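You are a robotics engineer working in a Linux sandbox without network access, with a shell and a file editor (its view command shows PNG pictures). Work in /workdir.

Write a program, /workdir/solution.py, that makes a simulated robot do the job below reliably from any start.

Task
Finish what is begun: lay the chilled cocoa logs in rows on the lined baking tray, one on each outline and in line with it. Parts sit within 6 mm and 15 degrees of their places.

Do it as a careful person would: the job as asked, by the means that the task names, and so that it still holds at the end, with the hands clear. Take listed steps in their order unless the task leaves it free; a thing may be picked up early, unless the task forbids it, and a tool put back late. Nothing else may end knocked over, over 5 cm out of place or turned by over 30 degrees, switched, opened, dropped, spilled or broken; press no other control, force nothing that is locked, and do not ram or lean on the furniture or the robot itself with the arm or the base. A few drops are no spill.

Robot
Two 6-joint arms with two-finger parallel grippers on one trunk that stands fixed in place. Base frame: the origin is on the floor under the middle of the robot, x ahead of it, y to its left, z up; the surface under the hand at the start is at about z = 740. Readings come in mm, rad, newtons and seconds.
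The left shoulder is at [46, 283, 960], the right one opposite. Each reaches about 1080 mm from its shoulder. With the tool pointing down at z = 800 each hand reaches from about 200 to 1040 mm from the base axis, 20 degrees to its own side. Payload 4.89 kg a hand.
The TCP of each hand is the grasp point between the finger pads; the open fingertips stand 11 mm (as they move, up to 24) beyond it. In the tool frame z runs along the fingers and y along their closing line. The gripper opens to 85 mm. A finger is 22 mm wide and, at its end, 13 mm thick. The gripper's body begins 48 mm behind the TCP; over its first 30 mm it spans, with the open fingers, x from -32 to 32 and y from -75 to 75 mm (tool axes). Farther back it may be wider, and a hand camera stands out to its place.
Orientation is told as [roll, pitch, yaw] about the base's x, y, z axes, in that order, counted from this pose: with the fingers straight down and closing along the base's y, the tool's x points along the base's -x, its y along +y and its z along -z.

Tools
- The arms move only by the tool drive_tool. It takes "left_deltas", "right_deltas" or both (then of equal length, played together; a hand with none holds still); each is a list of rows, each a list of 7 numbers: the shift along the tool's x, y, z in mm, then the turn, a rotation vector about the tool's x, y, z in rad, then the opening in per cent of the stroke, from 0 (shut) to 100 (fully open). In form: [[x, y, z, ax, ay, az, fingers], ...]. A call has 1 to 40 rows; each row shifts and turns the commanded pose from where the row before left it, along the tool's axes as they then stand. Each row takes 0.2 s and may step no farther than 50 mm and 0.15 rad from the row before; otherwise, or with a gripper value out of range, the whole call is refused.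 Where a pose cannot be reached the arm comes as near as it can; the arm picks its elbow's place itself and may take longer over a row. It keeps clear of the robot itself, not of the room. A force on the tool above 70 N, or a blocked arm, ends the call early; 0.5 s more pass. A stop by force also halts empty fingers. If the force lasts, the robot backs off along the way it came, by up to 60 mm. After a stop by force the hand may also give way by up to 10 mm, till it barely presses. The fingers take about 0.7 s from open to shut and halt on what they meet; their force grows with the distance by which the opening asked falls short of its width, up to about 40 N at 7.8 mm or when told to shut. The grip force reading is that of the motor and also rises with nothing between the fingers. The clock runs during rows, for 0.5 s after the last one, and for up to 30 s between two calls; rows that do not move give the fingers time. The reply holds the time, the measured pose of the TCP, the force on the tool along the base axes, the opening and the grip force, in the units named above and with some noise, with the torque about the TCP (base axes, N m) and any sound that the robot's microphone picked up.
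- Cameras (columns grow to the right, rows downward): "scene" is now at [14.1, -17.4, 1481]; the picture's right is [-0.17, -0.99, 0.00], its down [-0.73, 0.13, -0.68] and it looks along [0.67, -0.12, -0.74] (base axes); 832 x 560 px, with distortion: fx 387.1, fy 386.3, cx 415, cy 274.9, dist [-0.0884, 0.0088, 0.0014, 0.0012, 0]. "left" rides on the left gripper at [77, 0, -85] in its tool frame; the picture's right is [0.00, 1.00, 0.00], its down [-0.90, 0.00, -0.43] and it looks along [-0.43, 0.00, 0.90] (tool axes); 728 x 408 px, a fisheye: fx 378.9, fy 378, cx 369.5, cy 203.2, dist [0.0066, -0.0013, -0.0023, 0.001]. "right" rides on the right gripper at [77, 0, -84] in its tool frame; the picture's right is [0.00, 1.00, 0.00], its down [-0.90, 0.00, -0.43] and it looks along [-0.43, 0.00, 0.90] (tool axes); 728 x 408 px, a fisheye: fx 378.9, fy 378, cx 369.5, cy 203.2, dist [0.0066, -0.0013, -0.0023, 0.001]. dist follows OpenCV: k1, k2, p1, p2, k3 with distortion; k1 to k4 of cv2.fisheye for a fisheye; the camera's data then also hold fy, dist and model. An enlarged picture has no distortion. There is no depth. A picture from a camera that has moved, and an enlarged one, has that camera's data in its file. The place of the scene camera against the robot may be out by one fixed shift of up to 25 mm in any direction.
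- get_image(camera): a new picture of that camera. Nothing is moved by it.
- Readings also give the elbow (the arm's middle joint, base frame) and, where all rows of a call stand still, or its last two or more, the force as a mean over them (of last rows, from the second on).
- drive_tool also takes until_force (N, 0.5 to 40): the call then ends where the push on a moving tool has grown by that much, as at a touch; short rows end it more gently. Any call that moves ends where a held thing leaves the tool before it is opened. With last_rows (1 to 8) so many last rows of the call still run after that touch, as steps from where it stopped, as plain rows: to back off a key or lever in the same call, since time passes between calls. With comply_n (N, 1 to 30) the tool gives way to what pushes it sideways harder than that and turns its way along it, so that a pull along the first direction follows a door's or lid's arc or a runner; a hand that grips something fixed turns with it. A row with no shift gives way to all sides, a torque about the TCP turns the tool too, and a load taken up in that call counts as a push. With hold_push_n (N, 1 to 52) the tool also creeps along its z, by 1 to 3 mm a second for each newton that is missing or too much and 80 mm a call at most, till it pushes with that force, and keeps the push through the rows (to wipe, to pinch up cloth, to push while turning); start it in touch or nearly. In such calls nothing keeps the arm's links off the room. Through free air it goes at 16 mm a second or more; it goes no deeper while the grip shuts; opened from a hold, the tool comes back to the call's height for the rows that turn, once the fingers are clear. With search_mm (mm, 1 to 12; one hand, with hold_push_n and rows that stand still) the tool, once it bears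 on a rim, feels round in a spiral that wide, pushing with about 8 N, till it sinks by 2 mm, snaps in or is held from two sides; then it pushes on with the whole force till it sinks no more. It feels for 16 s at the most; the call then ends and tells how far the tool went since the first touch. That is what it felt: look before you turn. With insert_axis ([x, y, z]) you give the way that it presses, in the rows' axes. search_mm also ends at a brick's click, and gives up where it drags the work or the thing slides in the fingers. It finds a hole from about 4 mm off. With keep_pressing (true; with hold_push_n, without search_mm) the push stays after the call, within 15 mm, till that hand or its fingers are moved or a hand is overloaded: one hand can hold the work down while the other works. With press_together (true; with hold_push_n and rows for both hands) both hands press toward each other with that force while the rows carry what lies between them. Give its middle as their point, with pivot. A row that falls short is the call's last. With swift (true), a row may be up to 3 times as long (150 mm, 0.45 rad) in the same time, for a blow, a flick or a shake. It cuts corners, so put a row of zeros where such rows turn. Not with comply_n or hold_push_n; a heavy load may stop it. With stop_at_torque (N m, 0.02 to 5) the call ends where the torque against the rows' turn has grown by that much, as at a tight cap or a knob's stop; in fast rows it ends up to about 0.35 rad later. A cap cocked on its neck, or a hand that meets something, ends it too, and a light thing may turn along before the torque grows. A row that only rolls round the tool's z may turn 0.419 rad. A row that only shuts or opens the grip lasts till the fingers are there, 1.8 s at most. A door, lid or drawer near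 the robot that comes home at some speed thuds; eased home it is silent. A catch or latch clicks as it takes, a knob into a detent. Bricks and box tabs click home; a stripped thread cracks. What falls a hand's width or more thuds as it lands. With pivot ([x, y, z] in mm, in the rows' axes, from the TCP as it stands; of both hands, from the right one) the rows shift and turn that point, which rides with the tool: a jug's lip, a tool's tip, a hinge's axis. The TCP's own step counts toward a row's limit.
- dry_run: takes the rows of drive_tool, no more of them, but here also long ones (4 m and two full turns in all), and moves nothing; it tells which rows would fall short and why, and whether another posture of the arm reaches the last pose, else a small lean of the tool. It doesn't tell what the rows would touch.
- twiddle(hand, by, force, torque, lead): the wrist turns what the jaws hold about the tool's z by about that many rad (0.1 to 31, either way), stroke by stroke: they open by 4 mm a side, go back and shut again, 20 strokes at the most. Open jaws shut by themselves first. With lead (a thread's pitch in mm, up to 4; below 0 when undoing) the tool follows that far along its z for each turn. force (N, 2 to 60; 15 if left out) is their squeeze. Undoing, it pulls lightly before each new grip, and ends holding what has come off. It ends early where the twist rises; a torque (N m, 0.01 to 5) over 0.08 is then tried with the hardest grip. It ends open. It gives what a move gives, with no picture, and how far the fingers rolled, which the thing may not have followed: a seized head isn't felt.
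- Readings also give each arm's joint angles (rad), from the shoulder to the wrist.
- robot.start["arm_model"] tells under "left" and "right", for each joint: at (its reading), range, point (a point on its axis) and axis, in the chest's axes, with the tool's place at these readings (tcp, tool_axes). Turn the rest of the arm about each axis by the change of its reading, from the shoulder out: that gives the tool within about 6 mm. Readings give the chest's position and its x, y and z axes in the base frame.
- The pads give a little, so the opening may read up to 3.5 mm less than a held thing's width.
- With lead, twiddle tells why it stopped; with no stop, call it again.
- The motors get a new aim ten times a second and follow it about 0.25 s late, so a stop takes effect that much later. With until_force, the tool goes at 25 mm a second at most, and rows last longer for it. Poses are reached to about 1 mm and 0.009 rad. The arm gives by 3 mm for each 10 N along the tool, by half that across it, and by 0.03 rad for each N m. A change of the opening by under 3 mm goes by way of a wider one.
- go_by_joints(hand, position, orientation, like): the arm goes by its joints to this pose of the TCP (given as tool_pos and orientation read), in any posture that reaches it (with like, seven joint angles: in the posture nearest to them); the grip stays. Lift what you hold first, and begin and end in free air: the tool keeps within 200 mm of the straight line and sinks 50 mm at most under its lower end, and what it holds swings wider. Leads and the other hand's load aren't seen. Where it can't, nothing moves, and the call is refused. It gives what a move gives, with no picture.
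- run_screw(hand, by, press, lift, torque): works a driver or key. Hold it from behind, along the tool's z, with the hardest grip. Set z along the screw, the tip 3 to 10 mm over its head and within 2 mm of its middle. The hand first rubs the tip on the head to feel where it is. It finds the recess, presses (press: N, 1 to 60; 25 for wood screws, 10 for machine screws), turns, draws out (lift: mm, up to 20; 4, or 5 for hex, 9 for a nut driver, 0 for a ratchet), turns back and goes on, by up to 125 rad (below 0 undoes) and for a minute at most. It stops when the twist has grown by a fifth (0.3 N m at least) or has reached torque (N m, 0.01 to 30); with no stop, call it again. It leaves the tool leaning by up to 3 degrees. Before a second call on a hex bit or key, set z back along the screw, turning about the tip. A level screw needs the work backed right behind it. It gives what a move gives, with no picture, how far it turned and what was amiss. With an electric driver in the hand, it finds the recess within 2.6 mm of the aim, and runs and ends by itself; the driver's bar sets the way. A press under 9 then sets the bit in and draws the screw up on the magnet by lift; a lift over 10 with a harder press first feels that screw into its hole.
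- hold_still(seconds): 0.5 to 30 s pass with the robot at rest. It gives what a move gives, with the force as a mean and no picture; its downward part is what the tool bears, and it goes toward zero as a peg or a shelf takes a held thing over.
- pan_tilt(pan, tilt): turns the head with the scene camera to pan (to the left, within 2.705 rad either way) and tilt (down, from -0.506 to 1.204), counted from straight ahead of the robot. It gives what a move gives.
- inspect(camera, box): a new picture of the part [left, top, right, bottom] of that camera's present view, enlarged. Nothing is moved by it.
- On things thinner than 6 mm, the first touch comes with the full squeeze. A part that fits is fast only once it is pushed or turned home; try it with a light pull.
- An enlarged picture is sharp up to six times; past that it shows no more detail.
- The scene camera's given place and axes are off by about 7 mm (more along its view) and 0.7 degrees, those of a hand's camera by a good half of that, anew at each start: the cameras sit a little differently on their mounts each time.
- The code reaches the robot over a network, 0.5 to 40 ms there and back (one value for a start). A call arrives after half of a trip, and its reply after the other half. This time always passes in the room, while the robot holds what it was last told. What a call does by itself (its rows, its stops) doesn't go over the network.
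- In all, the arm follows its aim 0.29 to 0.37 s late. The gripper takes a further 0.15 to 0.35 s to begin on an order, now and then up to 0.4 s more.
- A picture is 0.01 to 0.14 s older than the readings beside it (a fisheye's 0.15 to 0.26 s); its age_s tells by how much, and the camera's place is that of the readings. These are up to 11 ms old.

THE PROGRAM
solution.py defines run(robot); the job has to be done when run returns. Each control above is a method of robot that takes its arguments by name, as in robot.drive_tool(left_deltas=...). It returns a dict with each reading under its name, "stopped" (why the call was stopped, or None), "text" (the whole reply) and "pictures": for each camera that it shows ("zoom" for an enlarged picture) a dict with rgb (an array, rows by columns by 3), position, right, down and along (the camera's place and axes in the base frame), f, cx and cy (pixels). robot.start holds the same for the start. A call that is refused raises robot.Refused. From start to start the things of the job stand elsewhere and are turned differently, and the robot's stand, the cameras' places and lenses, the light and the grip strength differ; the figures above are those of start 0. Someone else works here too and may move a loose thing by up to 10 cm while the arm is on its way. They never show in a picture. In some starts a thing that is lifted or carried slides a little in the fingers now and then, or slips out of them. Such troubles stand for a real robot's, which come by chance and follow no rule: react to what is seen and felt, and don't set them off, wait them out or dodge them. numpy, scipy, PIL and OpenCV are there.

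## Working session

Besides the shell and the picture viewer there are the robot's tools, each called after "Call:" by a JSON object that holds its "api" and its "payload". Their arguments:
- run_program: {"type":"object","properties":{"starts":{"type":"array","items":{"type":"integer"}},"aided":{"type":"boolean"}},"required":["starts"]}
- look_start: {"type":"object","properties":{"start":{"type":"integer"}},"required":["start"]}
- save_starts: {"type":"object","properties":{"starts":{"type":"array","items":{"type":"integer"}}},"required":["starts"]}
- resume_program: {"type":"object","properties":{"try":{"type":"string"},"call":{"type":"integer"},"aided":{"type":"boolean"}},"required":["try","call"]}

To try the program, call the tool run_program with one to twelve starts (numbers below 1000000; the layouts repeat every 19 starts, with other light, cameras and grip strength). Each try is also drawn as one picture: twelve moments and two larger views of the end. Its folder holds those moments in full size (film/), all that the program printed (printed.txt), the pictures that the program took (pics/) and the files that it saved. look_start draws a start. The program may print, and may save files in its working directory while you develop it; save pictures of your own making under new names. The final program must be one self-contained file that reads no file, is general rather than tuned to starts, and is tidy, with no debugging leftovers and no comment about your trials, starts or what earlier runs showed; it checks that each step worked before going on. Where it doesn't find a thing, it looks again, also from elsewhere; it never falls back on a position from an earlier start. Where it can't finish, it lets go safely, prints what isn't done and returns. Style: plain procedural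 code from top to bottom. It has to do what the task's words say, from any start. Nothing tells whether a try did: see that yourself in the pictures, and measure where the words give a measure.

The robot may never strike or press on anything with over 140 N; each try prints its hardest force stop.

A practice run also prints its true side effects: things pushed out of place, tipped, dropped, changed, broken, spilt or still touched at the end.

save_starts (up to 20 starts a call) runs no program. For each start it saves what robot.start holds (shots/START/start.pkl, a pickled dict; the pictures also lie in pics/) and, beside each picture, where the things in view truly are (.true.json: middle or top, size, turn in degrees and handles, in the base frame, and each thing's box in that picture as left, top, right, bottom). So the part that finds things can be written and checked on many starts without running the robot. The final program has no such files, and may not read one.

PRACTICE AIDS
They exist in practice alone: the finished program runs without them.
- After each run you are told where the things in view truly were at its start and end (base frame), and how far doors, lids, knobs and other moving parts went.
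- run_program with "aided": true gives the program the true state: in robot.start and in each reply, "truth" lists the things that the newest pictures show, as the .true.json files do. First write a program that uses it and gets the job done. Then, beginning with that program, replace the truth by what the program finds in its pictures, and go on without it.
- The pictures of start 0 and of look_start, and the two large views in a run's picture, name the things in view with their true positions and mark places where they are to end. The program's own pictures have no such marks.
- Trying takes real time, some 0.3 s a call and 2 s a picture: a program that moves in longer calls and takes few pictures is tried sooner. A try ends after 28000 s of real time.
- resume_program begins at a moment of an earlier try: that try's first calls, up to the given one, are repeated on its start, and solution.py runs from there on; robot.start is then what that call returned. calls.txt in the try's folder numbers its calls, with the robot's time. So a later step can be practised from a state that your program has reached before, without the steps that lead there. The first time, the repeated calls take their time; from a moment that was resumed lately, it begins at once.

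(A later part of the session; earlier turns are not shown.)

```bash
cd /workdir; cat $(ls -d runs/*_start14 | tail -1)/log.txt
```

```text
[28s]   touch (empty) above goal by 16.6
[30s] calibrated [-0.4  1.  -2.4] [-0.16, 0.27, -0.19] [479.1  62.3] 315.01 table 740.08
[39s] survey pic 5 logs 20 open 12 sheet None [(158, -160), (178, -13), (237, 186), (119, 184)]
[59s] pick [177.6 -13. ] pic 6 cost 5.1 shift -6 w 32 play 5 tip 3.3 firm False yaw -0.74 held 32.9 20.2
[70s]   put aside at [ 62.1 165.6]
[72s]     -> seen pic 7 logs 20 open 12
[87s] pick [ 66.4 165.6] pic 8 cost 0.0 shift 0 w 16 play 5 tip 2.7 firm True yaw 0.66 held 16.0 20.2
[100s]     -> slot 16 off [-0.  -1.7] -0.7deg pic 10 logs 20 open 12
[103s] pick [108.1  81.6] pic 11 None held 59.8 0.1
[117s] pick [ 157.8 -161.3] pic 12 cost 0.0 shift 0 w 16 play 5 tip 2.0 firm True yaw 0.31 held 15.9 16.3
[130s]     -> slot 17 off [0.3 1.1] -1.1deg pic 14 logs 20 open 10
[147s] pick [119.1 183.5] pic 15 cost 0.0 shift 0 w 16 play 5 tip 1.4 firm True yaw -0.54 held 16.2 15.5
[159s]     -> slot 18 off [-0.4  1.2] -0.6deg pic 17 logs 20 open 9
[178s] pick [237.1 185.7] pic 18 cost 4.6 shift 0 w 32 play 5 tip 1.7 firm False yaw -2.29 held 32.9 19.5
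[187s]   put aside at [134.  165.8]
[189s]     -> seen pic 19 logs 20 open 9
[203s] pick [132.5 165.3] pic 20 cost 0.0 shift 0 w 16 play 5 tip 1.6 firm True yaw -0.77 held 16.1 16.4
[218s]     -> slot 19 off [-1.1  0.6] -0.1deg pic 22 logs 20 open 8
[229s] survey pic 24 logs 20 open 8 sheet None []
[256s] survey pic 28 logs 21 open 9 sheet None [(327, -154), (-107, 79)]
[266s] pick [-107.1   77.6] pic 29 None held 60.0 0.0
[281s] pick [ 327.  -155.5] pic 30 cost 5.1 shift -6 w 32 play 5 tip 1.7 firm False yaw 0.77 held 32.9 22.3
[290s]   put aside at [ 128.8 -150.3]
[292s]     -> seen pic 31 logs 22 open 8
[305s] pick [ 127.3 -145.8] pic 32 cost 4.4 shift 0 w 32 play 5 tip 2.2 firm False yaw 0.76 held 32.9 22.6
[314s]   put aside at [129.3 166.7]
[316s]     -> seen pic 33 logs 22 open 8
[331s] pick [126.9 166.2] pic 34 cost 0.0 shift 0 w 16 play 5 tip 2.5 firm True yaw 2.15 held 16.2 16.7
[344s]     -> slot 20 off [-0.5  0.6] -0.2deg pic 36 logs 22 open 7
[349s] pick [357.  -44.1] pic 37 None held 60.2 0.0
  sheet share 0.89 moved [-4.8 -3.5] pic 39
[360s] survey pic 39 logs 28 open 7 sheet [290.    9.6] [(423, -86), (446, -27), (483, 64), (357, -47), (209, -104), (281, 80), (226, 106)]
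[378s] pick [ 209.  -104.3] pic 40 cost 5.0 shift 0 w 16 play 5 tip 8.6 firm False yaw 0.55 held 13.7 8.4
[387s]   put aside at [246.8 -82.2]
[389s]     -> seen pic 41 logs 28 open 7
[402s] pick [246.1 -84. ] pic 42 cost 0.0 shift 0 w 16 play 5 tip 2.2 firm True yaw 0.53 held 16.2 20.7
[417s]     -> slot 21 off [-1.8  0.6] -0.3deg pic 44 logs 28 open 6
[434s] pick [226.  105.9] pic 45 cost 0.0 shift 0 w 16 play 5 tip 2.1 firm True yaw 2.29 held 16.0 15.7
[449s]     -> slot 22 off [-0.1  1.2] -0.9deg pic 47 logs 28 open 5
[465s] pick [281.3  80.5] pic 48 cost 0.0 shift 0 w 16 play 5 tip 1.9 firm True yaw 0.02 held 16.2 16.9
[478s]     -> slot 23 off [ 0.3 -0.7] -0.9deg pic 50 logs 28 open 4
[494s] pick [423.1 -86.2] pic 51 cost 0.0 shift 0 w 16 play 5 tip 2.5 firm True yaw 2.17 held 15.9 15.7
[508s]     -> slot 24 off [-2.2 -1.5] 6.3deg pic 53 logs 28 open 3
[522s] pick [446.2 -27.2] pic 54 cost 0.0 shift 0 w 16 play 5 tip 1.9 firm True yaw -0.01 held 16.0 15.4
[534s]     -> slot 25 off [-0.3  0.5] -1.3deg pic 56 logs 28 open 2
[552s] pick [483.5  63.4] pic 57 cost 0.0 shift 0 w 16 play 5 tip 3.0 firm True yaw 1.90 held 15.7 15.5
[567s]     -> slot 26 off [-1.5 -0.9] 0.4deg pic 59 logs 28 open 1
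[581s] pick [356.9 -47.5] pic 60 cost 2.1 shift 6 w 18 play 4 tip 5.6 firm True yaw 1.39 held 15.9 12.4
[596s]     -> slot 27 off [ 0.1 -2.6] -2.0deg pic 62 logs 28 open 0
END [603s] open [] logs 28 worst 2.5 4.2 real 1158 pics 63
```

```bash
cd /workdir; cat build.sh; cat p1_head.py p2_vision.py
```

```text
cd /workdir; cat p1_head.py p2_vision.py p3_motion.py p4_main.py > solution.py
for f in "$@"; do cat $f.py >> solution.py; done
python3 -c "import ast;ast.parse(open('solution.py').read())"; wc -l solution.py
"""Lay the loose cocoa logs on the empty outlines of the lined baking tray.

Lengths are in mm and angles in rad. A flat pose is [x, y, angle] in the base frame.
"""
from types import SimpleNamespace

import cv2
import numpy as np
from scipy.ndimage import gaussian_filter1d, map_coordinates
from scipy.spatial.transform import Rotation

# The things. Heights count from the table top.
LOG = np.array([16.0, 8.0, 7.5])        # half length, width and height
SLOTS = np.array([[(c - 3) * 36.0, (1.5 - r) * 52.0] for r in range(4) for c in range(7)])
OUTLINE = (10.2, 18.2)                  # half sizes of the printed lines
BORDER = (137.5, 112.6)
TRAY = SimpleNamespace(half=(150.0, 125.0), rim=26.0, wall=12.0)    # the baking tray
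SHEET = SimpleNamespace(half=(145.0, 100.0), rim=12.0, wall=9.0)    # the flat tray beside it
FLOOR = 3.8                             # of either tray
SEATED = (3.5, np.radians(9))           # a log farther off its outline is laid again

# The robot.
DOWN = np.diag([-1.0, 1.0, -1.0])       # tool axes at orientation zero
CAMERA = np.array([77.0, 0.0, -85.0])   # place of a hand camera in the tool frame
STROKE = 85.0
TABLE_GUESS = 740.0
CARRY, HOVER, SURVEY = 72.0, 110.0, 360.0   # heights of the TCP
HIGHEST_GRIP = 9.4                      # fingertips above a log's foot at which it can still be lifted

# The map of the table.
MAP_CENTRE, MAP_HALF, MAP_STEP = np.array([600.0, 0.0]), (560, 840), 2.0


class Trouble(Exception):
    """The job cannot go on."""


# ---------------------------------------------------------------- geometry

def turn(angle):
    return np.array([[np.cos(angle), -np.sin(angle)], [np.sin(angle), np.cos(angle)]])


def heading(angle):
    return np.array([np.cos(angle), np.sin(angle)])


def to_base(pose, points):
    return np.asarray(points) @ turn(pose[2]).T + pose[:2]


def to_local(pose, points):
    return (np.asarray(points) - pose[:2]) @ turn(pose[2])


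def at_height(points, z):
    points = np.asarray(points, float)
    return np.concatenate([points, np.broadcast_to(z, points.shape[:-1])[..., None]], -1)


def axis_angle(angle):
    """The smallest turn that is equal to this one for a thing with two like ends."""
    return (angle + np.pi / 2) % np.pi - np.pi / 2


def depth_in(pose, half, points):
    """How far points lie inside a rectangle; below zero outside of it."""
    return (np.asarray(half) - np.abs(to_local(pose, points))).min(-1)


def grid(centre, half, step):
    x, y = np.meshgrid(np.arange(-half[0], half[0], step), np.arange(-half[1], half[1], step))
    return np.stack([x, y], -1) + centre


def rectangle(half, step, corner):
    """Points on the straight sides of a rounded rectangle, and their normals."""
    points, normals = [], []
    for k in (0, 1):
        span = half[1 - k] - corner
        for side in (-1, 1):
            for t in np.linspace(-span, span, int(2 * span / step) + 1):
                points.append(np.roll([side * half[k], t], k))
                normals.append(np.roll([side, 0.0], k))
    return np.array(points), np.array(normals)


def liner_lines():
    points, normals = rectangle(OUTLINE, 4.5, 5.4)
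    edge, edge_normals = rectangle(BORDER, 4, 6)
    return (np.vstack([points + slot for slot in SLOTS] + [edge]),
            np.vstack([normals] * len(SLOTS) + [edge_normals]))


LINES, LINE_NORMALS = liner_lines()
MAP = grid(MAP_CENTRE, MAP_HALF, MAP_STEP)


def solve(misses, start, spread, noise):
    """Robust least squares; spread tells how far each unknown may lie from its start."""
    start, spread = np.array(start, float), np.array(spread, float)
    x = start.copy()
    for scale in noise * np.array([16, 8, 4, 2, 1, 1, 1]):
        e = misses(x)
        jac = np.stack([(misses(x + d * 1e-3) - e) / 1e-3 for d in np.diag(spread)], 1)
        w = 1 / (scale ** 2 + e ** 2)
        x = x - spread * np.linalg.solve(jac.T @ (jac * w[:, None]) + np.eye(len(x)),
                                         jac.T @ (w * e) + (x - start) / spread)
    return x


def tip_length(width):
    """How far the fingertips stand beyond the TCP at this opening."""
    return np.sqrt(57.15 ** 2 - (width / 2 - 6) ** 2) - 33.0


# ---------------------------------------------------------------- pictures

def project(pic, points):
    """The pixels of points in an enlarged picture or in one of the scene camera."""
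    d = points - pic["position"]
    depth = d @ pic["along"]
    x, y = d @ pic["right"] / np.maximum(depth, 1), d @ pic["down"] / np.maximum(depth, 1)
    r2 = x * x + y * y
    if pic.get("dist") is not None:
        k = pic["dist"]
        s = 1 + r2 * (k[0] + r2 * (k[1] + r2 * k[4]))
        x, y = (x * s + 2 * k[2] * x * y + k[3] * (r2 + 2 * x * x),
                y * s + 2 * k[3] * x * y + k[2] * (r2 + 2 * y * y))
    pixels = np.stack([pic["cx"] + pic["f"] * x, pic["cy"] + pic.get("fy", pic["f"]) * y], -1)
    return np.where(((depth > 1) & (r2 < 3))[..., None], pixels, -100.0)


def unproject(pic, pixels, z):
    """Where the rays of an enlarged picture's pixels meet the level z."""
    rays = (pic["along"] + np.outer(pixels[:, 0] - pic["cx"], pic["right"]) / pic["f"]
            + np.outer(pixels[:, 1] - pic["cy"], pic["down"]) / pic["f"])
    return pic["position"][:2] + rays[:, :2] * (z - pic["position"][2]) / rays[:, 2:]


def remounted(pic, mount):
    """The picture with its camera shifted by mount[:3] and turned by mount[3:], in its own axes."""
    axes = np.array([pic["right"], pic["down"], pic["along"]]).T
    right, down, along = (axes @ Rotation.from_rotvec(mount[3:6]).as_matrix()).T
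    return dict(pic, position=pic["position"] + axes @ mount[:3], right=right, down=down, along=along)


def sight(pic, points):
    """The pixels of points, and whether they are in the picture and clear of the fingers."""
    pixels = project(pic, points)
    rows, cols = pic["rgb"].shape[:2]
    seen = (pixels >= 1).all(-1) & (pixels <= [cols - 2, rows - 2]).all(-1)
    if "tool" in pic:
        place, axes, width, holding = pic["tool"]
        eye, ray = (pic["position"] - place) @ axes, (points - pic["position"]) @ axes
        tip = tip_length(width) + 5
        t = (tip - eye[2]) / np.maximum(ray[..., 2], 1e-6)
        x, y = eye[0] + t * ray[..., 0], eye[1] + t * ray[..., 1]
        seen &= (x > (24 if holding else 13)) | (np.abs(y) < width / 2 - 9)
    return pixels, seen


def flatten(pic, points, z):
    """Brightness, redness and blueness (all logarithmic) at a grid on the level z, and what is seen."""
    pixels, seen = sight(pic, at_height(points, z))
    rgb = cv2.remap(pic["rgb"], pixels.astype(np.float32), None, cv2.INTER_LINEAR, borderMode=cv2.BORDER_REPLICATE)
    red, green, blue = np.log(cv2.GaussianBlur(rgb.astype(np.float32), (0, 0), 0.7) + 4).transpose(2, 0, 1)
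    return green, red - green, blue - red, seen


def disc(size):
    return cv2.getStructuringElement(cv2.MORPH_ELLIPSE, (int(size) | 1,) * 2)


def darkness(bright, size):
    """How much darker than its surroundings whatever is narrower than size pixels is."""
    return cv2.morphologyEx(bright, cv2.MORPH_CLOSE, disc(size)) - bright


def opened(mask, size):
    return cv2.morphologyEx(mask.astype(np.uint8), cv2.MORPH_OPEN, disc(size))


def best_match(layers, angles):
    """Slide and turn templates over images. Each layer is an image, template points (px) and weights."""
    reach = int(max(np.linalg.norm(points, axis=1).max() for _, points, _ in layers)) + 2
    best = (-np.inf, None, None)
    for angle in angles:
        score = 0
        for image, points, weights in layers:
            kernel = np.zeros((2 * reach + 1,) * 2, np.float32)
            col, row = (np.round(points @ turn(angle).T).astype(int) + reach).T
            np.add.at(kernel, (row, col), weights)
            score = score + cv2.filter2D(image.astype(np.float32), -1, kernel, borderType=cv2.BORDER_CONSTANT)
        if score.max() > best[0]:
            best = (score.max(), np.unravel_index(score.argmax(), score.shape), angle)
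    return best


def trace(pic, mix, points, normals, z, reach, ridge):
    """Search along each normal for a dark line (ridge) or for a fall of the colour mix.

    Gives the places found, the strength there and whether the place could be seen.
    """
    steps = np.arange(-reach - 2.5, reach + 2.6, 0.25)
    pixels, seen = sight(pic, at_height(points[:, None] + normals[:, None] * steps[:, None], z))
    values = sum(weight * np.log(4 + map_coordinates(pic["rgb"][..., k], pixels.T[::-1], np.float32, order=1).T)
                 for k, weight in enumerate(mix) if weight)
    values = gaussian_filter1d(values, 2, axis=1)
    if ridge:
        response = np.minimum(values[:, :-20], values[:, 20:]) - values[:, 10:-10]
    else:
        response = values[:, 7:-13] - values[:, 13:-7]
    response = gaussian_filter1d(response, 1.5, axis=1)
    n, top = np.arange(len(points)), response.argmax(1)
    inner = np.clip(top, 1, response.shape[1] - 2)
    a, b, c = response[n, inner - 1], response[n, inner], response[n, inner + 1]
    offset = steps[10 + inner] + 0.25 * np.clip((a - c) / (2 * np.minimum(a - 2 * b + c, -1e-9)), -1, 1)
    return points + normals * offset[:, None], np.where(top == inner, b, 0), seen.all(1)


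def table_tint(pic, centre, z):
    """Redness and blueness of the table, the bluest large thing around the tray."""
    _, red, blue, seen = flatten(pic, grid(centre, (250, 250), 3.0), z)
    low, high = np.percentile(blue[seen], [75, 92])
    table = seen & (blue >= low) & (blue <= high)
    return np.median(red[table]), np.median(blue[table])


# ---------------------------------------------------------------- the baking tray

def rough_tray(pic):
    """Middle and direction of the rows of laid logs in a scene picture, or None."""
    bright, _, _, seen = flatten(pic, MAP, TABLE_GUESS + LOG[2])
    _, _, stats, centres = cv2.connectedComponentsWithStats(opened((darkness(bright, 17) > 0.55) & seen, 5))
    area = stats[:, cv2.CC_STAT_AREA] * MAP_STEP ** 2
    blobs = MAP[0, 0] + centres[(area > 200) & (area < 1000)] * MAP_STEP
    most, found = 7, None
    for first in blobs:
        for d in blobs - first:
            scale = np.linalg.norm(d) / 108
            if abs(scale - 1) < 0.07:
                angle = np.arctan2(d[1], d[0])
                cells = to_local([*first, angle], blobs) / (np.array([36, 52]) * scale)
                on = (np.abs(cells - cells.round()) * [36, 52] < 7).all(1) & (np.abs(cells - [3, 0]) < [3.5, 2.5]).all(1)
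                if on.sum() > most:
                    most, found = on.sum(), np.array([*np.median(blobs[on], 0), angle])
    return found


def search_liner(pic, centre, z, tint, angles):
    """The pose at which the liner's print matches best, with no table showing through it."""
    points = grid(centre, (270, 270), 1.0)
    bright, _, blue, seen = flatten(pic, points, z)
    lines = np.minimum(darkness(bright, 7), 0.35) * cv2.erode(seen.astype(np.uint8), disc(9))
    lines = cv2.GaussianBlur(lines, (0, 0), 1.8) - cv2.GaussianBlur(lines, (0, 0), 6)
    edge, normals = rectangle(BORDER, 4, 0)
    inside = np.vstack([edge - normals * d for d in (4, 12, 20)])
    _, (row, col), angle = best_match([(lines[::2, ::2], LINES / 2, 1 / len(LINES)),
                                       ((seen & (blue > tint[1] - 0.2))[::2, ::2], inside / 2, -0.2 / len(inside))],
                                      angles)
    return np.array([*points[2 * row, 2 * col], angle])


def liner_marks(pic, pose, z, reach):
    """Which points of the print were found, their pixels, and how many were in view."""
    places, strength, seen = trace(pic, (0, 1, 0), to_base(pose, LINES), LINE_NORMALS @ turn(pose[2]).T, z, reach, True)
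    found = np.flatnonzero(seen & (strength > 0.1))
    return found, project(pic, at_height(places[found], z)), seen.sum()


def liner_misses(pic, pose, z, found, pixels):
    return ((to_local(pose, unproject(pic, pixels, z)) - LINES[found]) * LINE_NORMALS[found]).sum(1)


def fit_liner(pic, pose, z, z_spread=0.5):
    """Refine the liner's pose and level. Gives both and the share of the print in view that fits."""
    x = np.array([*pose, z])
    for reach in (5, 4, 2.5):
        found, pixels, in_view = liner_marks(pic, x[:3], x[3], reach)
        if len(found) < 25:
            return pose, z, 0.0
        x = solve(lambda v: liner_misses(pic, v[:3], v[3], found, pixels), x, [5, 5, 0.05, z_spread], 0.5)
    return x[:3], x[3], (np.abs(liner_misses(pic, x[:3], x[3], found, pixels)) < 0.8).sum() / in_view


def fit_mount(views, z, z_spread):
    """The hand camera's mount error and the liner's pose and level, from (picture, pose, level) views."""
    x = start = np.array([0, 0, 0, 0, 0, 0, *views[0][1], z])
    marks = [liner_marks(pic, pose, level, 3)[:2] for pic, pose, level in views]
    for _ in range(2):
        def misses(v):
            return np.concatenate([liner_misses(remounted(view[0], v), v[6:9], v[9], *mark)
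                                   for view, mark in zip(views, marks)])
        x = solve(misses, start, [2, 2, 2, 0.002, 0.002, 0.002, 10, 10, 0.1, z_spread], 0.4)
        error = np.median(np.abs(misses(x)))
        marks = [liner_marks(remounted(view[0], x), x[6:9], x[9], 2)[:2] for view in views]
    return x[:6], x[6:9], x[9], error


# ---------------------------------------------------------------- the supply tray and the logs

def search_sheet(table, known):
    """The supply tray on the map: a rectangle that is not table, with table all round it. None if none."""
    edge, normals = rectangle(SHEET.half, 8, 0)
    bands = np.vstack([edge - normals * d for d in (4, 12, 30, -4, -12)])
    weights = np.repeat([1, 1, 1, -1.5, -1.5], len(edge)) / (6 * len(edge))
    image = (np.where(table, -1.0, 1.0) * known)[::2, ::2]
    score, (row, col), angle = best_match([(image, bands / (2 * MAP_STEP), weights)], np.radians(np.arange(0, 180, 2.5)))
    return np.array([*MAP[2 * row, 2 * col], angle]) if score > 0.65 else None


def fit_sheet(pics, pose, z):
    """Refine the supply tray's pose from its rim. Gives it and the share of the rim in view that fits."""
    edge, normals = rectangle(SHEET.half, 4, 8)
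    for reach in (8, 3):
        traces = [trace(pic, (1, 0, -1), to_base(pose, edge), normals @ turn(pose[2]).T, z, reach, False) for pic in pics]
        places, strength, seen = (np.concatenate(part) for part in zip(*traces))
        found = np.flatnonzero(seen & (strength > 0.06))

        def misses(v):
            return ((to_local(v, places[found]) - edge[found % len(edge)]) * normals[found % len(edge)]).sum(1)
        pose = solve(misses, pose, [2, 2, 0.02], 0.7)
    return pose, (np.abs(misses(pose)) < 1.5).sum() / seen.sum() if seen.sum() > 10 else 1.0


def silhouette(pic, log, z):
    """Points and normals of a log's outline as this camera sees it, on the level of the log's middle."""
    power, size = 3.3, LOG - 0.55       # an edge is traced a little inside the dark side
    t = np.linspace(0, 2 * np.pi, 48, endpoint=False)
    flat = np.stack([np.cos(t), np.sin(t)], 1)
    normals = np.sign(flat) * np.abs(flat) ** (power - 1) / LOG[:2]
    normals /= np.linalg.norm(normals, axis=1, keepdims=True)
    slant = -to_local(log, pic["position"][:2]) / (z - pic["position"][2])
    scaled = np.column_stack([normals, -normals @ slant]) * size
    q = power / (power - 1)
    touch = size * np.sign(scaled) * (np.abs(scaled) / np.linalg.norm(scaled, q, axis=1, keepdims=True)) ** (q - 1)
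    return to_base(log, touch[:, :2] - touch[:, 2:] * slant), normals @ turn(log[2]).T


def fit_log(pic, log, z):
    """Refine a log's pose on its outline. Gives it and the share of the outline that fits."""
    for reach in (4, 2.5, 2):
        points, normals = silhouette(pic, log, z)
        places, strength, seen = trace(pic, (1, -1.25, -0.25), points, normals, z, reach, False)
        good = seen & (strength > 0.08)
        own, own_normals = to_local(log, points)[good], (normals @ turn(log[2]))[good]

        def misses(v):
            return ((to_local(v, places[good]) - own) * own_normals).sum(1)
        log = solve(misses, log, [3, 3, 0.2], 0.5)
    return log, (np.abs(misses(log)) < 1.2).sum() / len(points)


def find_logs(pic, centre, half, tint, level):
    """The poses of the logs in a square of the table; level gives the height of the ground at a point."""
    points = grid(centre, (half, half), 1.0)
    bright, red, _, seen = flatten(pic, points, level(centre) + LOG[2])
    brown = opened(seen & (red - tint[0] > 0.27) & (darkness(bright, 41) > 0.4), 7)
    count, labels, stats, _ = cv2.connectedComponentsWithStats(brown)
    shape = grid((0.5, 0.5), LOG[:2], 1.0).reshape(-1, 2)
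    weights = (1.1 - (shape / LOG[:2]) ** 2).prod(1)
    logs = []
    for label in range(1, count):
        left, top, width, height, _ = stats[label]
        window = np.s_[top:top + height, left:left + width]
        blob = (labels[window] == label).astype(np.uint8)
        while 200 < blob.sum() < 3000:      # logs that touch share a blob
            soft = cv2.GaussianBlur(blob.astype(np.float32), (0, 0), 2, borderType=cv2.BORDER_CONSTANT)
            cover, at, angle = best_match([(soft, shape, weights / weights.sum())], np.radians(np.arange(0, 180, 12)))
            place = points[window][at]
            fits = [fit_log(pic, np.array([*place, angle + extra]), level(place) + LOG[2]) for extra in (0, -0.35, 0.35)]
            log, share = max(fits, key=lambda fit: fit[1])
            if cover < 0.45 or share < 0.45 or np.linalg.norm(log[:2] - place) > 7:
                break
            logs.append(log)
            blob = opened(blob & (depth_in(log, LOG[:2] + 2, points[window]) < 0), 7)
    return logs
```

```bash
cd /workdir; cat p3_motion.py; cat dev.py
```

```text
# ---------------------------------------------------------------- moving an arm
# The tool always points down. Its yaw is the direction in which the hand camera looks ahead.

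def tool_axes(yaw):
    return Rotation.from_euler("z", yaw).as_matrix() @ DOWN


def measured(arm):
    reading = arm.reading
    return (np.array(reading[arm.hand + "_tool_pos"], float),
            Rotation.from_euler("xyz", reading[arm.hand + "_orientation"]).as_matrix() @ DOWN)


def opening(arm):
    return arm.reading[arm.hand + "_gripper_width"]


def new_arm(robot, hand):
    """An arm with its commanded pose (place, axes, yaw) and commanded opening."""
    arm = SimpleNamespace(robot=robot, hand=hand, reading=robot.start, holding=False, side=1 if hand == "left" else -1)
    arm.place, arm.axes = measured(arm)
    arm.yaw, arm.width = robot.start[hand + "_orientation"][2], min(opening(arm), STROKE)
    arm.base = (np.array(robot.start["arm_model"][hand]["point"][0]) + robot.start["chest position"])[:2]
    return arm


def middle_yaw(arm, point):
    """The yaw at which the last wrist joint is in the middle of its range."""
    d = np.asarray(point)[:2] - arm.base
    return np.arctan2(d[1], d[0]) + arm.side * np.arcsin(min(135 / np.linalg.norm(d), 1))


def yaws_along(arm, point, angle):
    """The yaws in line with an angle that the wrist allows at this point, the nearest first."""
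    middle = middle_yaw(arm, point)
    yaws = middle + axis_angle(angle - middle) + np.array([-np.pi, 0, np.pi])
    return sorted(yaws[np.abs(yaws - middle) < 2.8], key=lambda yaw: abs(yaw - arm.yaw))


def plan_rows(arm, goals, step):
    """Rows through the goals (place, yaw), and the commanded pose after each of them."""
    place, axes, yaw = arm.place, arm.axes, arm.yaw
    rows, poses = [], []
    for goal, goal_yaw in goals:
        start, start_yaw = place, yaw
        lean = Rotation.from_matrix(tool_axes(yaw).T @ axes).as_rotvec()
        count = int(max(np.linalg.norm(goal - start) / step, (abs(goal_yaw - yaw) + np.linalg.norm(lean)) / 0.145)) + 1
        for part in np.arange(1, count + 1) / count:
            yaw = start_yaw + part * (goal_yaw - start_yaw)
            next_place = start + part * (goal - start)
            next_axes = tool_axes(yaw) @ Rotation.from_rotvec((1 - part) * lean).as_matrix()
            rows.append([*(axes.T @ (next_place - place)).tolist(),
                         *Rotation.from_matrix(axes.T @ next_axes).as_rotvec().tolist(), float(100 * arm.width / STROKE)])
            place, axes = next_place, next_axes
            poses.append((place, axes, yaw))
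    return rows, poses


def reachable(arm, place, yaw):
    rows, _ = plan_rows(arm, [(np.array([*place[:2], arm.place[2]]), yaw), (place, yaw)], 150)
    return len(rows) > 40 or "would fall short" not in arm.robot.dry_run(**{arm.hand + "_deltas": rows})["text"]


def drive(arm, goals, step=45.0, rest=0, **guard):
    """Drive through the goals and rest for some rows. Tells whether the move ran to its end."""
    rows, poses = plan_rows(arm, [(np.array(place, float), yaw) for place, yaw in goals], step)
    rows += [[0.0] * 6 + [float(100 * arm.width / STROKE)]] * rest
    poses += [poses[-1] if poses else (arm.place, arm.axes, arm.yaw)] * rest
    for first in range(0, len(rows), 40):
        arm.reading = arm.robot.drive_tool(**{arm.hand + "_deltas": rows[first:first + 40]}, **guard)
        start = arm.place
        arm.place, arm.axes, arm.yaw = poses[:first + 40][-1]
        place, axes = measured(arm)
        stop = arm.reading["stopped"]
        if stop and "on the row's line" in stop and guard:
            line = (arm.place - start) / np.linalg.norm(arm.place - start)
            arm.place = start + line * (line @ (place - start))
        elif stop or np.linalg.norm(place - arm.place) > 10:
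            middle = middle_yaw(arm, place)
            arm.place, arm.axes = place, axes
            arm.yaw = middle + (arm.reading[arm.hand + "_orientation"][2] - middle + np.pi) % (2 * np.pi) - np.pi
        else:
            continue
        return False
    return True


def set_fingers(arm, width):
    if abs(width - arm.width) >= 3:     # a smaller change would go by way of a wider opening
        arm.width = width
        drive(arm, [], rest=1)


def settle_on(arm, place):
    """Take out what a move has missed this place by."""
    for _ in range(2):
        miss = place - measured(arm)[0]
        if not 0.7 < np.linalg.norm(miss) < 10:
            return
        drive(arm, [(arm.place + miss, arm.yaw)])


def lower(arm, z):
    """Go straight down to z, gently. Tells whether something was touched on the way."""
    way = max(measured(arm)[0][2] - z, 0.1)
    return not drive(arm, [(arm.place - [0, 0, way], arm.yaw)], step=2.5, until_force=3.0)


def rise(arm, z, rest=0):
    """Go straight up to z, slowly at first."""
    way = z - arm.place[2]
    if way > 1:
        stages = [part for part in (4, 14) if part < way] + [way]
        drive(arm, [(arm.place + [0, 0, part], arm.yaw) for part in stages], step=25, rest=rest)


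def has_log(arm):
    """Whether something keeps the fingers from reaching their commanded opening."""
    return opening(arm) > max(arm.width + 1.5, 11.5) and arm.reading[arm.hand + "_finger_force"] > 3


def squeeze(arm, width):
    """Shut on a log of about this width with a moderate force. Tells whether it is held."""
    target = width - 5
    while target > 7:
        set_fingers(arm, target)
        if has_log(arm) and opening(arm) > target + 2.4:
            break
        target = min(opening(arm) - 5, target - 3.1)
    arm.holding = has_log(arm)
    return arm.holding


def let_go(arm):
    set_fingers(arm, opening(arm) + 6.5)
    arm.holding = False


def park(arm):
    """Draw the hand up and back to its own side."""
    high = max(arm.place[2], TABLE_GUESS + SURVEY)
    drive(arm, [([*arm.place[:2], high], arm.yaw), ([330, arm.side * 500, high], 0.0)])




# ---- development tracing (not in the final file)
import pickle as _pk, time as _time, functools as _ft, traceback as _tb
np.set_printoptions(precision=1, suppress=True, linewidth=200)
_F = {}
def _log(*a):
    print(*a, file=_F['f'], flush=True)
def _wrap(name, after):
    fn = globals()[name]
    def w(*a, **k):
        r = fn(*a, **k)
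        after(r, *a, **k)
        return r
    globals()[name] = w
def _t(arm): return f"[{arm.reading['t']:.0f}s]"
def _pic(r, job):
    _F['job'] = job; _F['n'] = _F.get('n', 0) + 1
    _F.setdefault('pics', []).append({k: v for k, v in r.items() if k != 'rgb'})
_wrap('take_picture', _pic)
def _drive(r, arm, goals, **k):
    st = arm.reading['stopped']
    if not r and not (k.get('until_force') and st and "row's line" in st):
        _log(_t(arm), '  !! drive short', st, 'goal', np.array(goals[-1][0]) if goals else None, 'at', measured(arm)[0], 'w', opening(arm))
_wrap('drive', _drive)
_wrap('calibrate', lambda r, job: _log(_t(job.arm), 'calibrated', job.mount[:3], np.degrees(job.mount[3:]).round(2).tolist(), job.tray[:2], np.degrees(job.tray[2]).round(2), 'table', round(job.table, 2)))
_wrap('survey', lambda r, job, *a: _log(_t(job.arm), 'survey pic', _F['n'], 'logs', len(job.logs), 'open', len(open_slots(job)), 'sheet', None if job.sheet is None else to_local(job.tray, job.sheet[:2]), [tuple(to_local(job.tray, l.pose[:2]).round().astype(int).tolist()) for l in loose_logs(job)]))
def _g(g): return None if g is None else f"cost {g.cost:.1f} shift {g.shift} w {g.width:.0f} play {g.play} tip {g.tip:.1f} firm {g.firm} yaw {g.yaw:.2f}"
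_wrap('pick_up', lambda r, job, log: _log(_t(job.arm), 'pick', to_local(job.tray, log.pose[:2]), 'pic', _F['n'], _g(r), 'held', opening(job.arm), job.arm.reading[job.arm.hand + '_finger_force']))
_wrap('lower', lambda r, arm, z: r and not arm.holding and _log(_t(arm), '  touch (empty) above goal by', round(measured(arm)[0][2] - z, 1)))
_wrap('reachable', lambda r, arm, p, yaw: r or _log('  unreachable', p, round(yaw, 2)))
_wrap('put_aside', lambda r, job, g: _log(_t(job.arm), '  put aside at', to_local(job.tray, job.arm.place[:2])))
_wrap('follow_tray', lambda r, job, pic: r or _log(_t(job.arm), '  !! tray relocated', job.tray))
def _fl(r, pic, pose, z, *a):
    if r[2] < 0.5: _log('  low liner share', round(r[2], 2), 'pic', _F['n'])
_wrap('fit_liner', _fl)
def _fs(r, pics, pose, z):
    if r[1] < 0.55 or np.linalg.norm(r[0][:2] - pose[:2]) > 2.5: _log('  sheet share', round(r[1], 2), 'moved', r[0][:2] - pose[:2], 'pic', _F['n'])
_wrap('fit_sheet', _fs)
def _off(job, l):
    p = to_local(job.tray, l.pose[:2]); k = np.linalg.norm(SLOTS - p, axis=1).argmin()
    return int(k), p - SLOTS[k], np.degrees(axis_angle(l.pose[2] - job.tray[2] - np.pi / 2))
def _above(r, job):
    l = min(job.logs, key=lambda l: np.linalg.norm(l.pose[:2] - job.arm.place[:2])); k, e, a = _off(job, l)
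    _log(_t(job.arm), f'    -> slot {k} off {e} {a:.1f}deg' if np.abs(e).max() < 30 else '    -> seen', 'pic', _F['n'], 'logs', len(job.logs), 'open', len(open_slots(job)))
_wrap('look_from_above', _above)
_run = run
def run(robot):
    _F.clear(); _F['f'] = open('log.txt', 'w'); t0 = _time.time()
    try:
        _run(robot)
    except Exception:
        _log(_tb.format_exc()); raise
    finally:
        job = _F.get('job')
        if job:
            o = [_off(job, l) for l in job.logs]
            _log('END', _t(job.arm), 'open', open_slots(job), 'logs', len(job.logs), 'worst', round(max(np.linalg.norm(e) for _, e, _ in o), 1), round(max(abs(a) for *_, a in o), 1), 'real', round(_time.time() - t0), 'pics', _F['n'])
            st = {k: v for k, v in vars(job).items() if k != 'arm'}
            for k in ('tall', 'inside'): st[k] = st[k].astype(np.float16)
            _pk.dump((st, _F['pics']), open('state.pkl', 'wb'))
```

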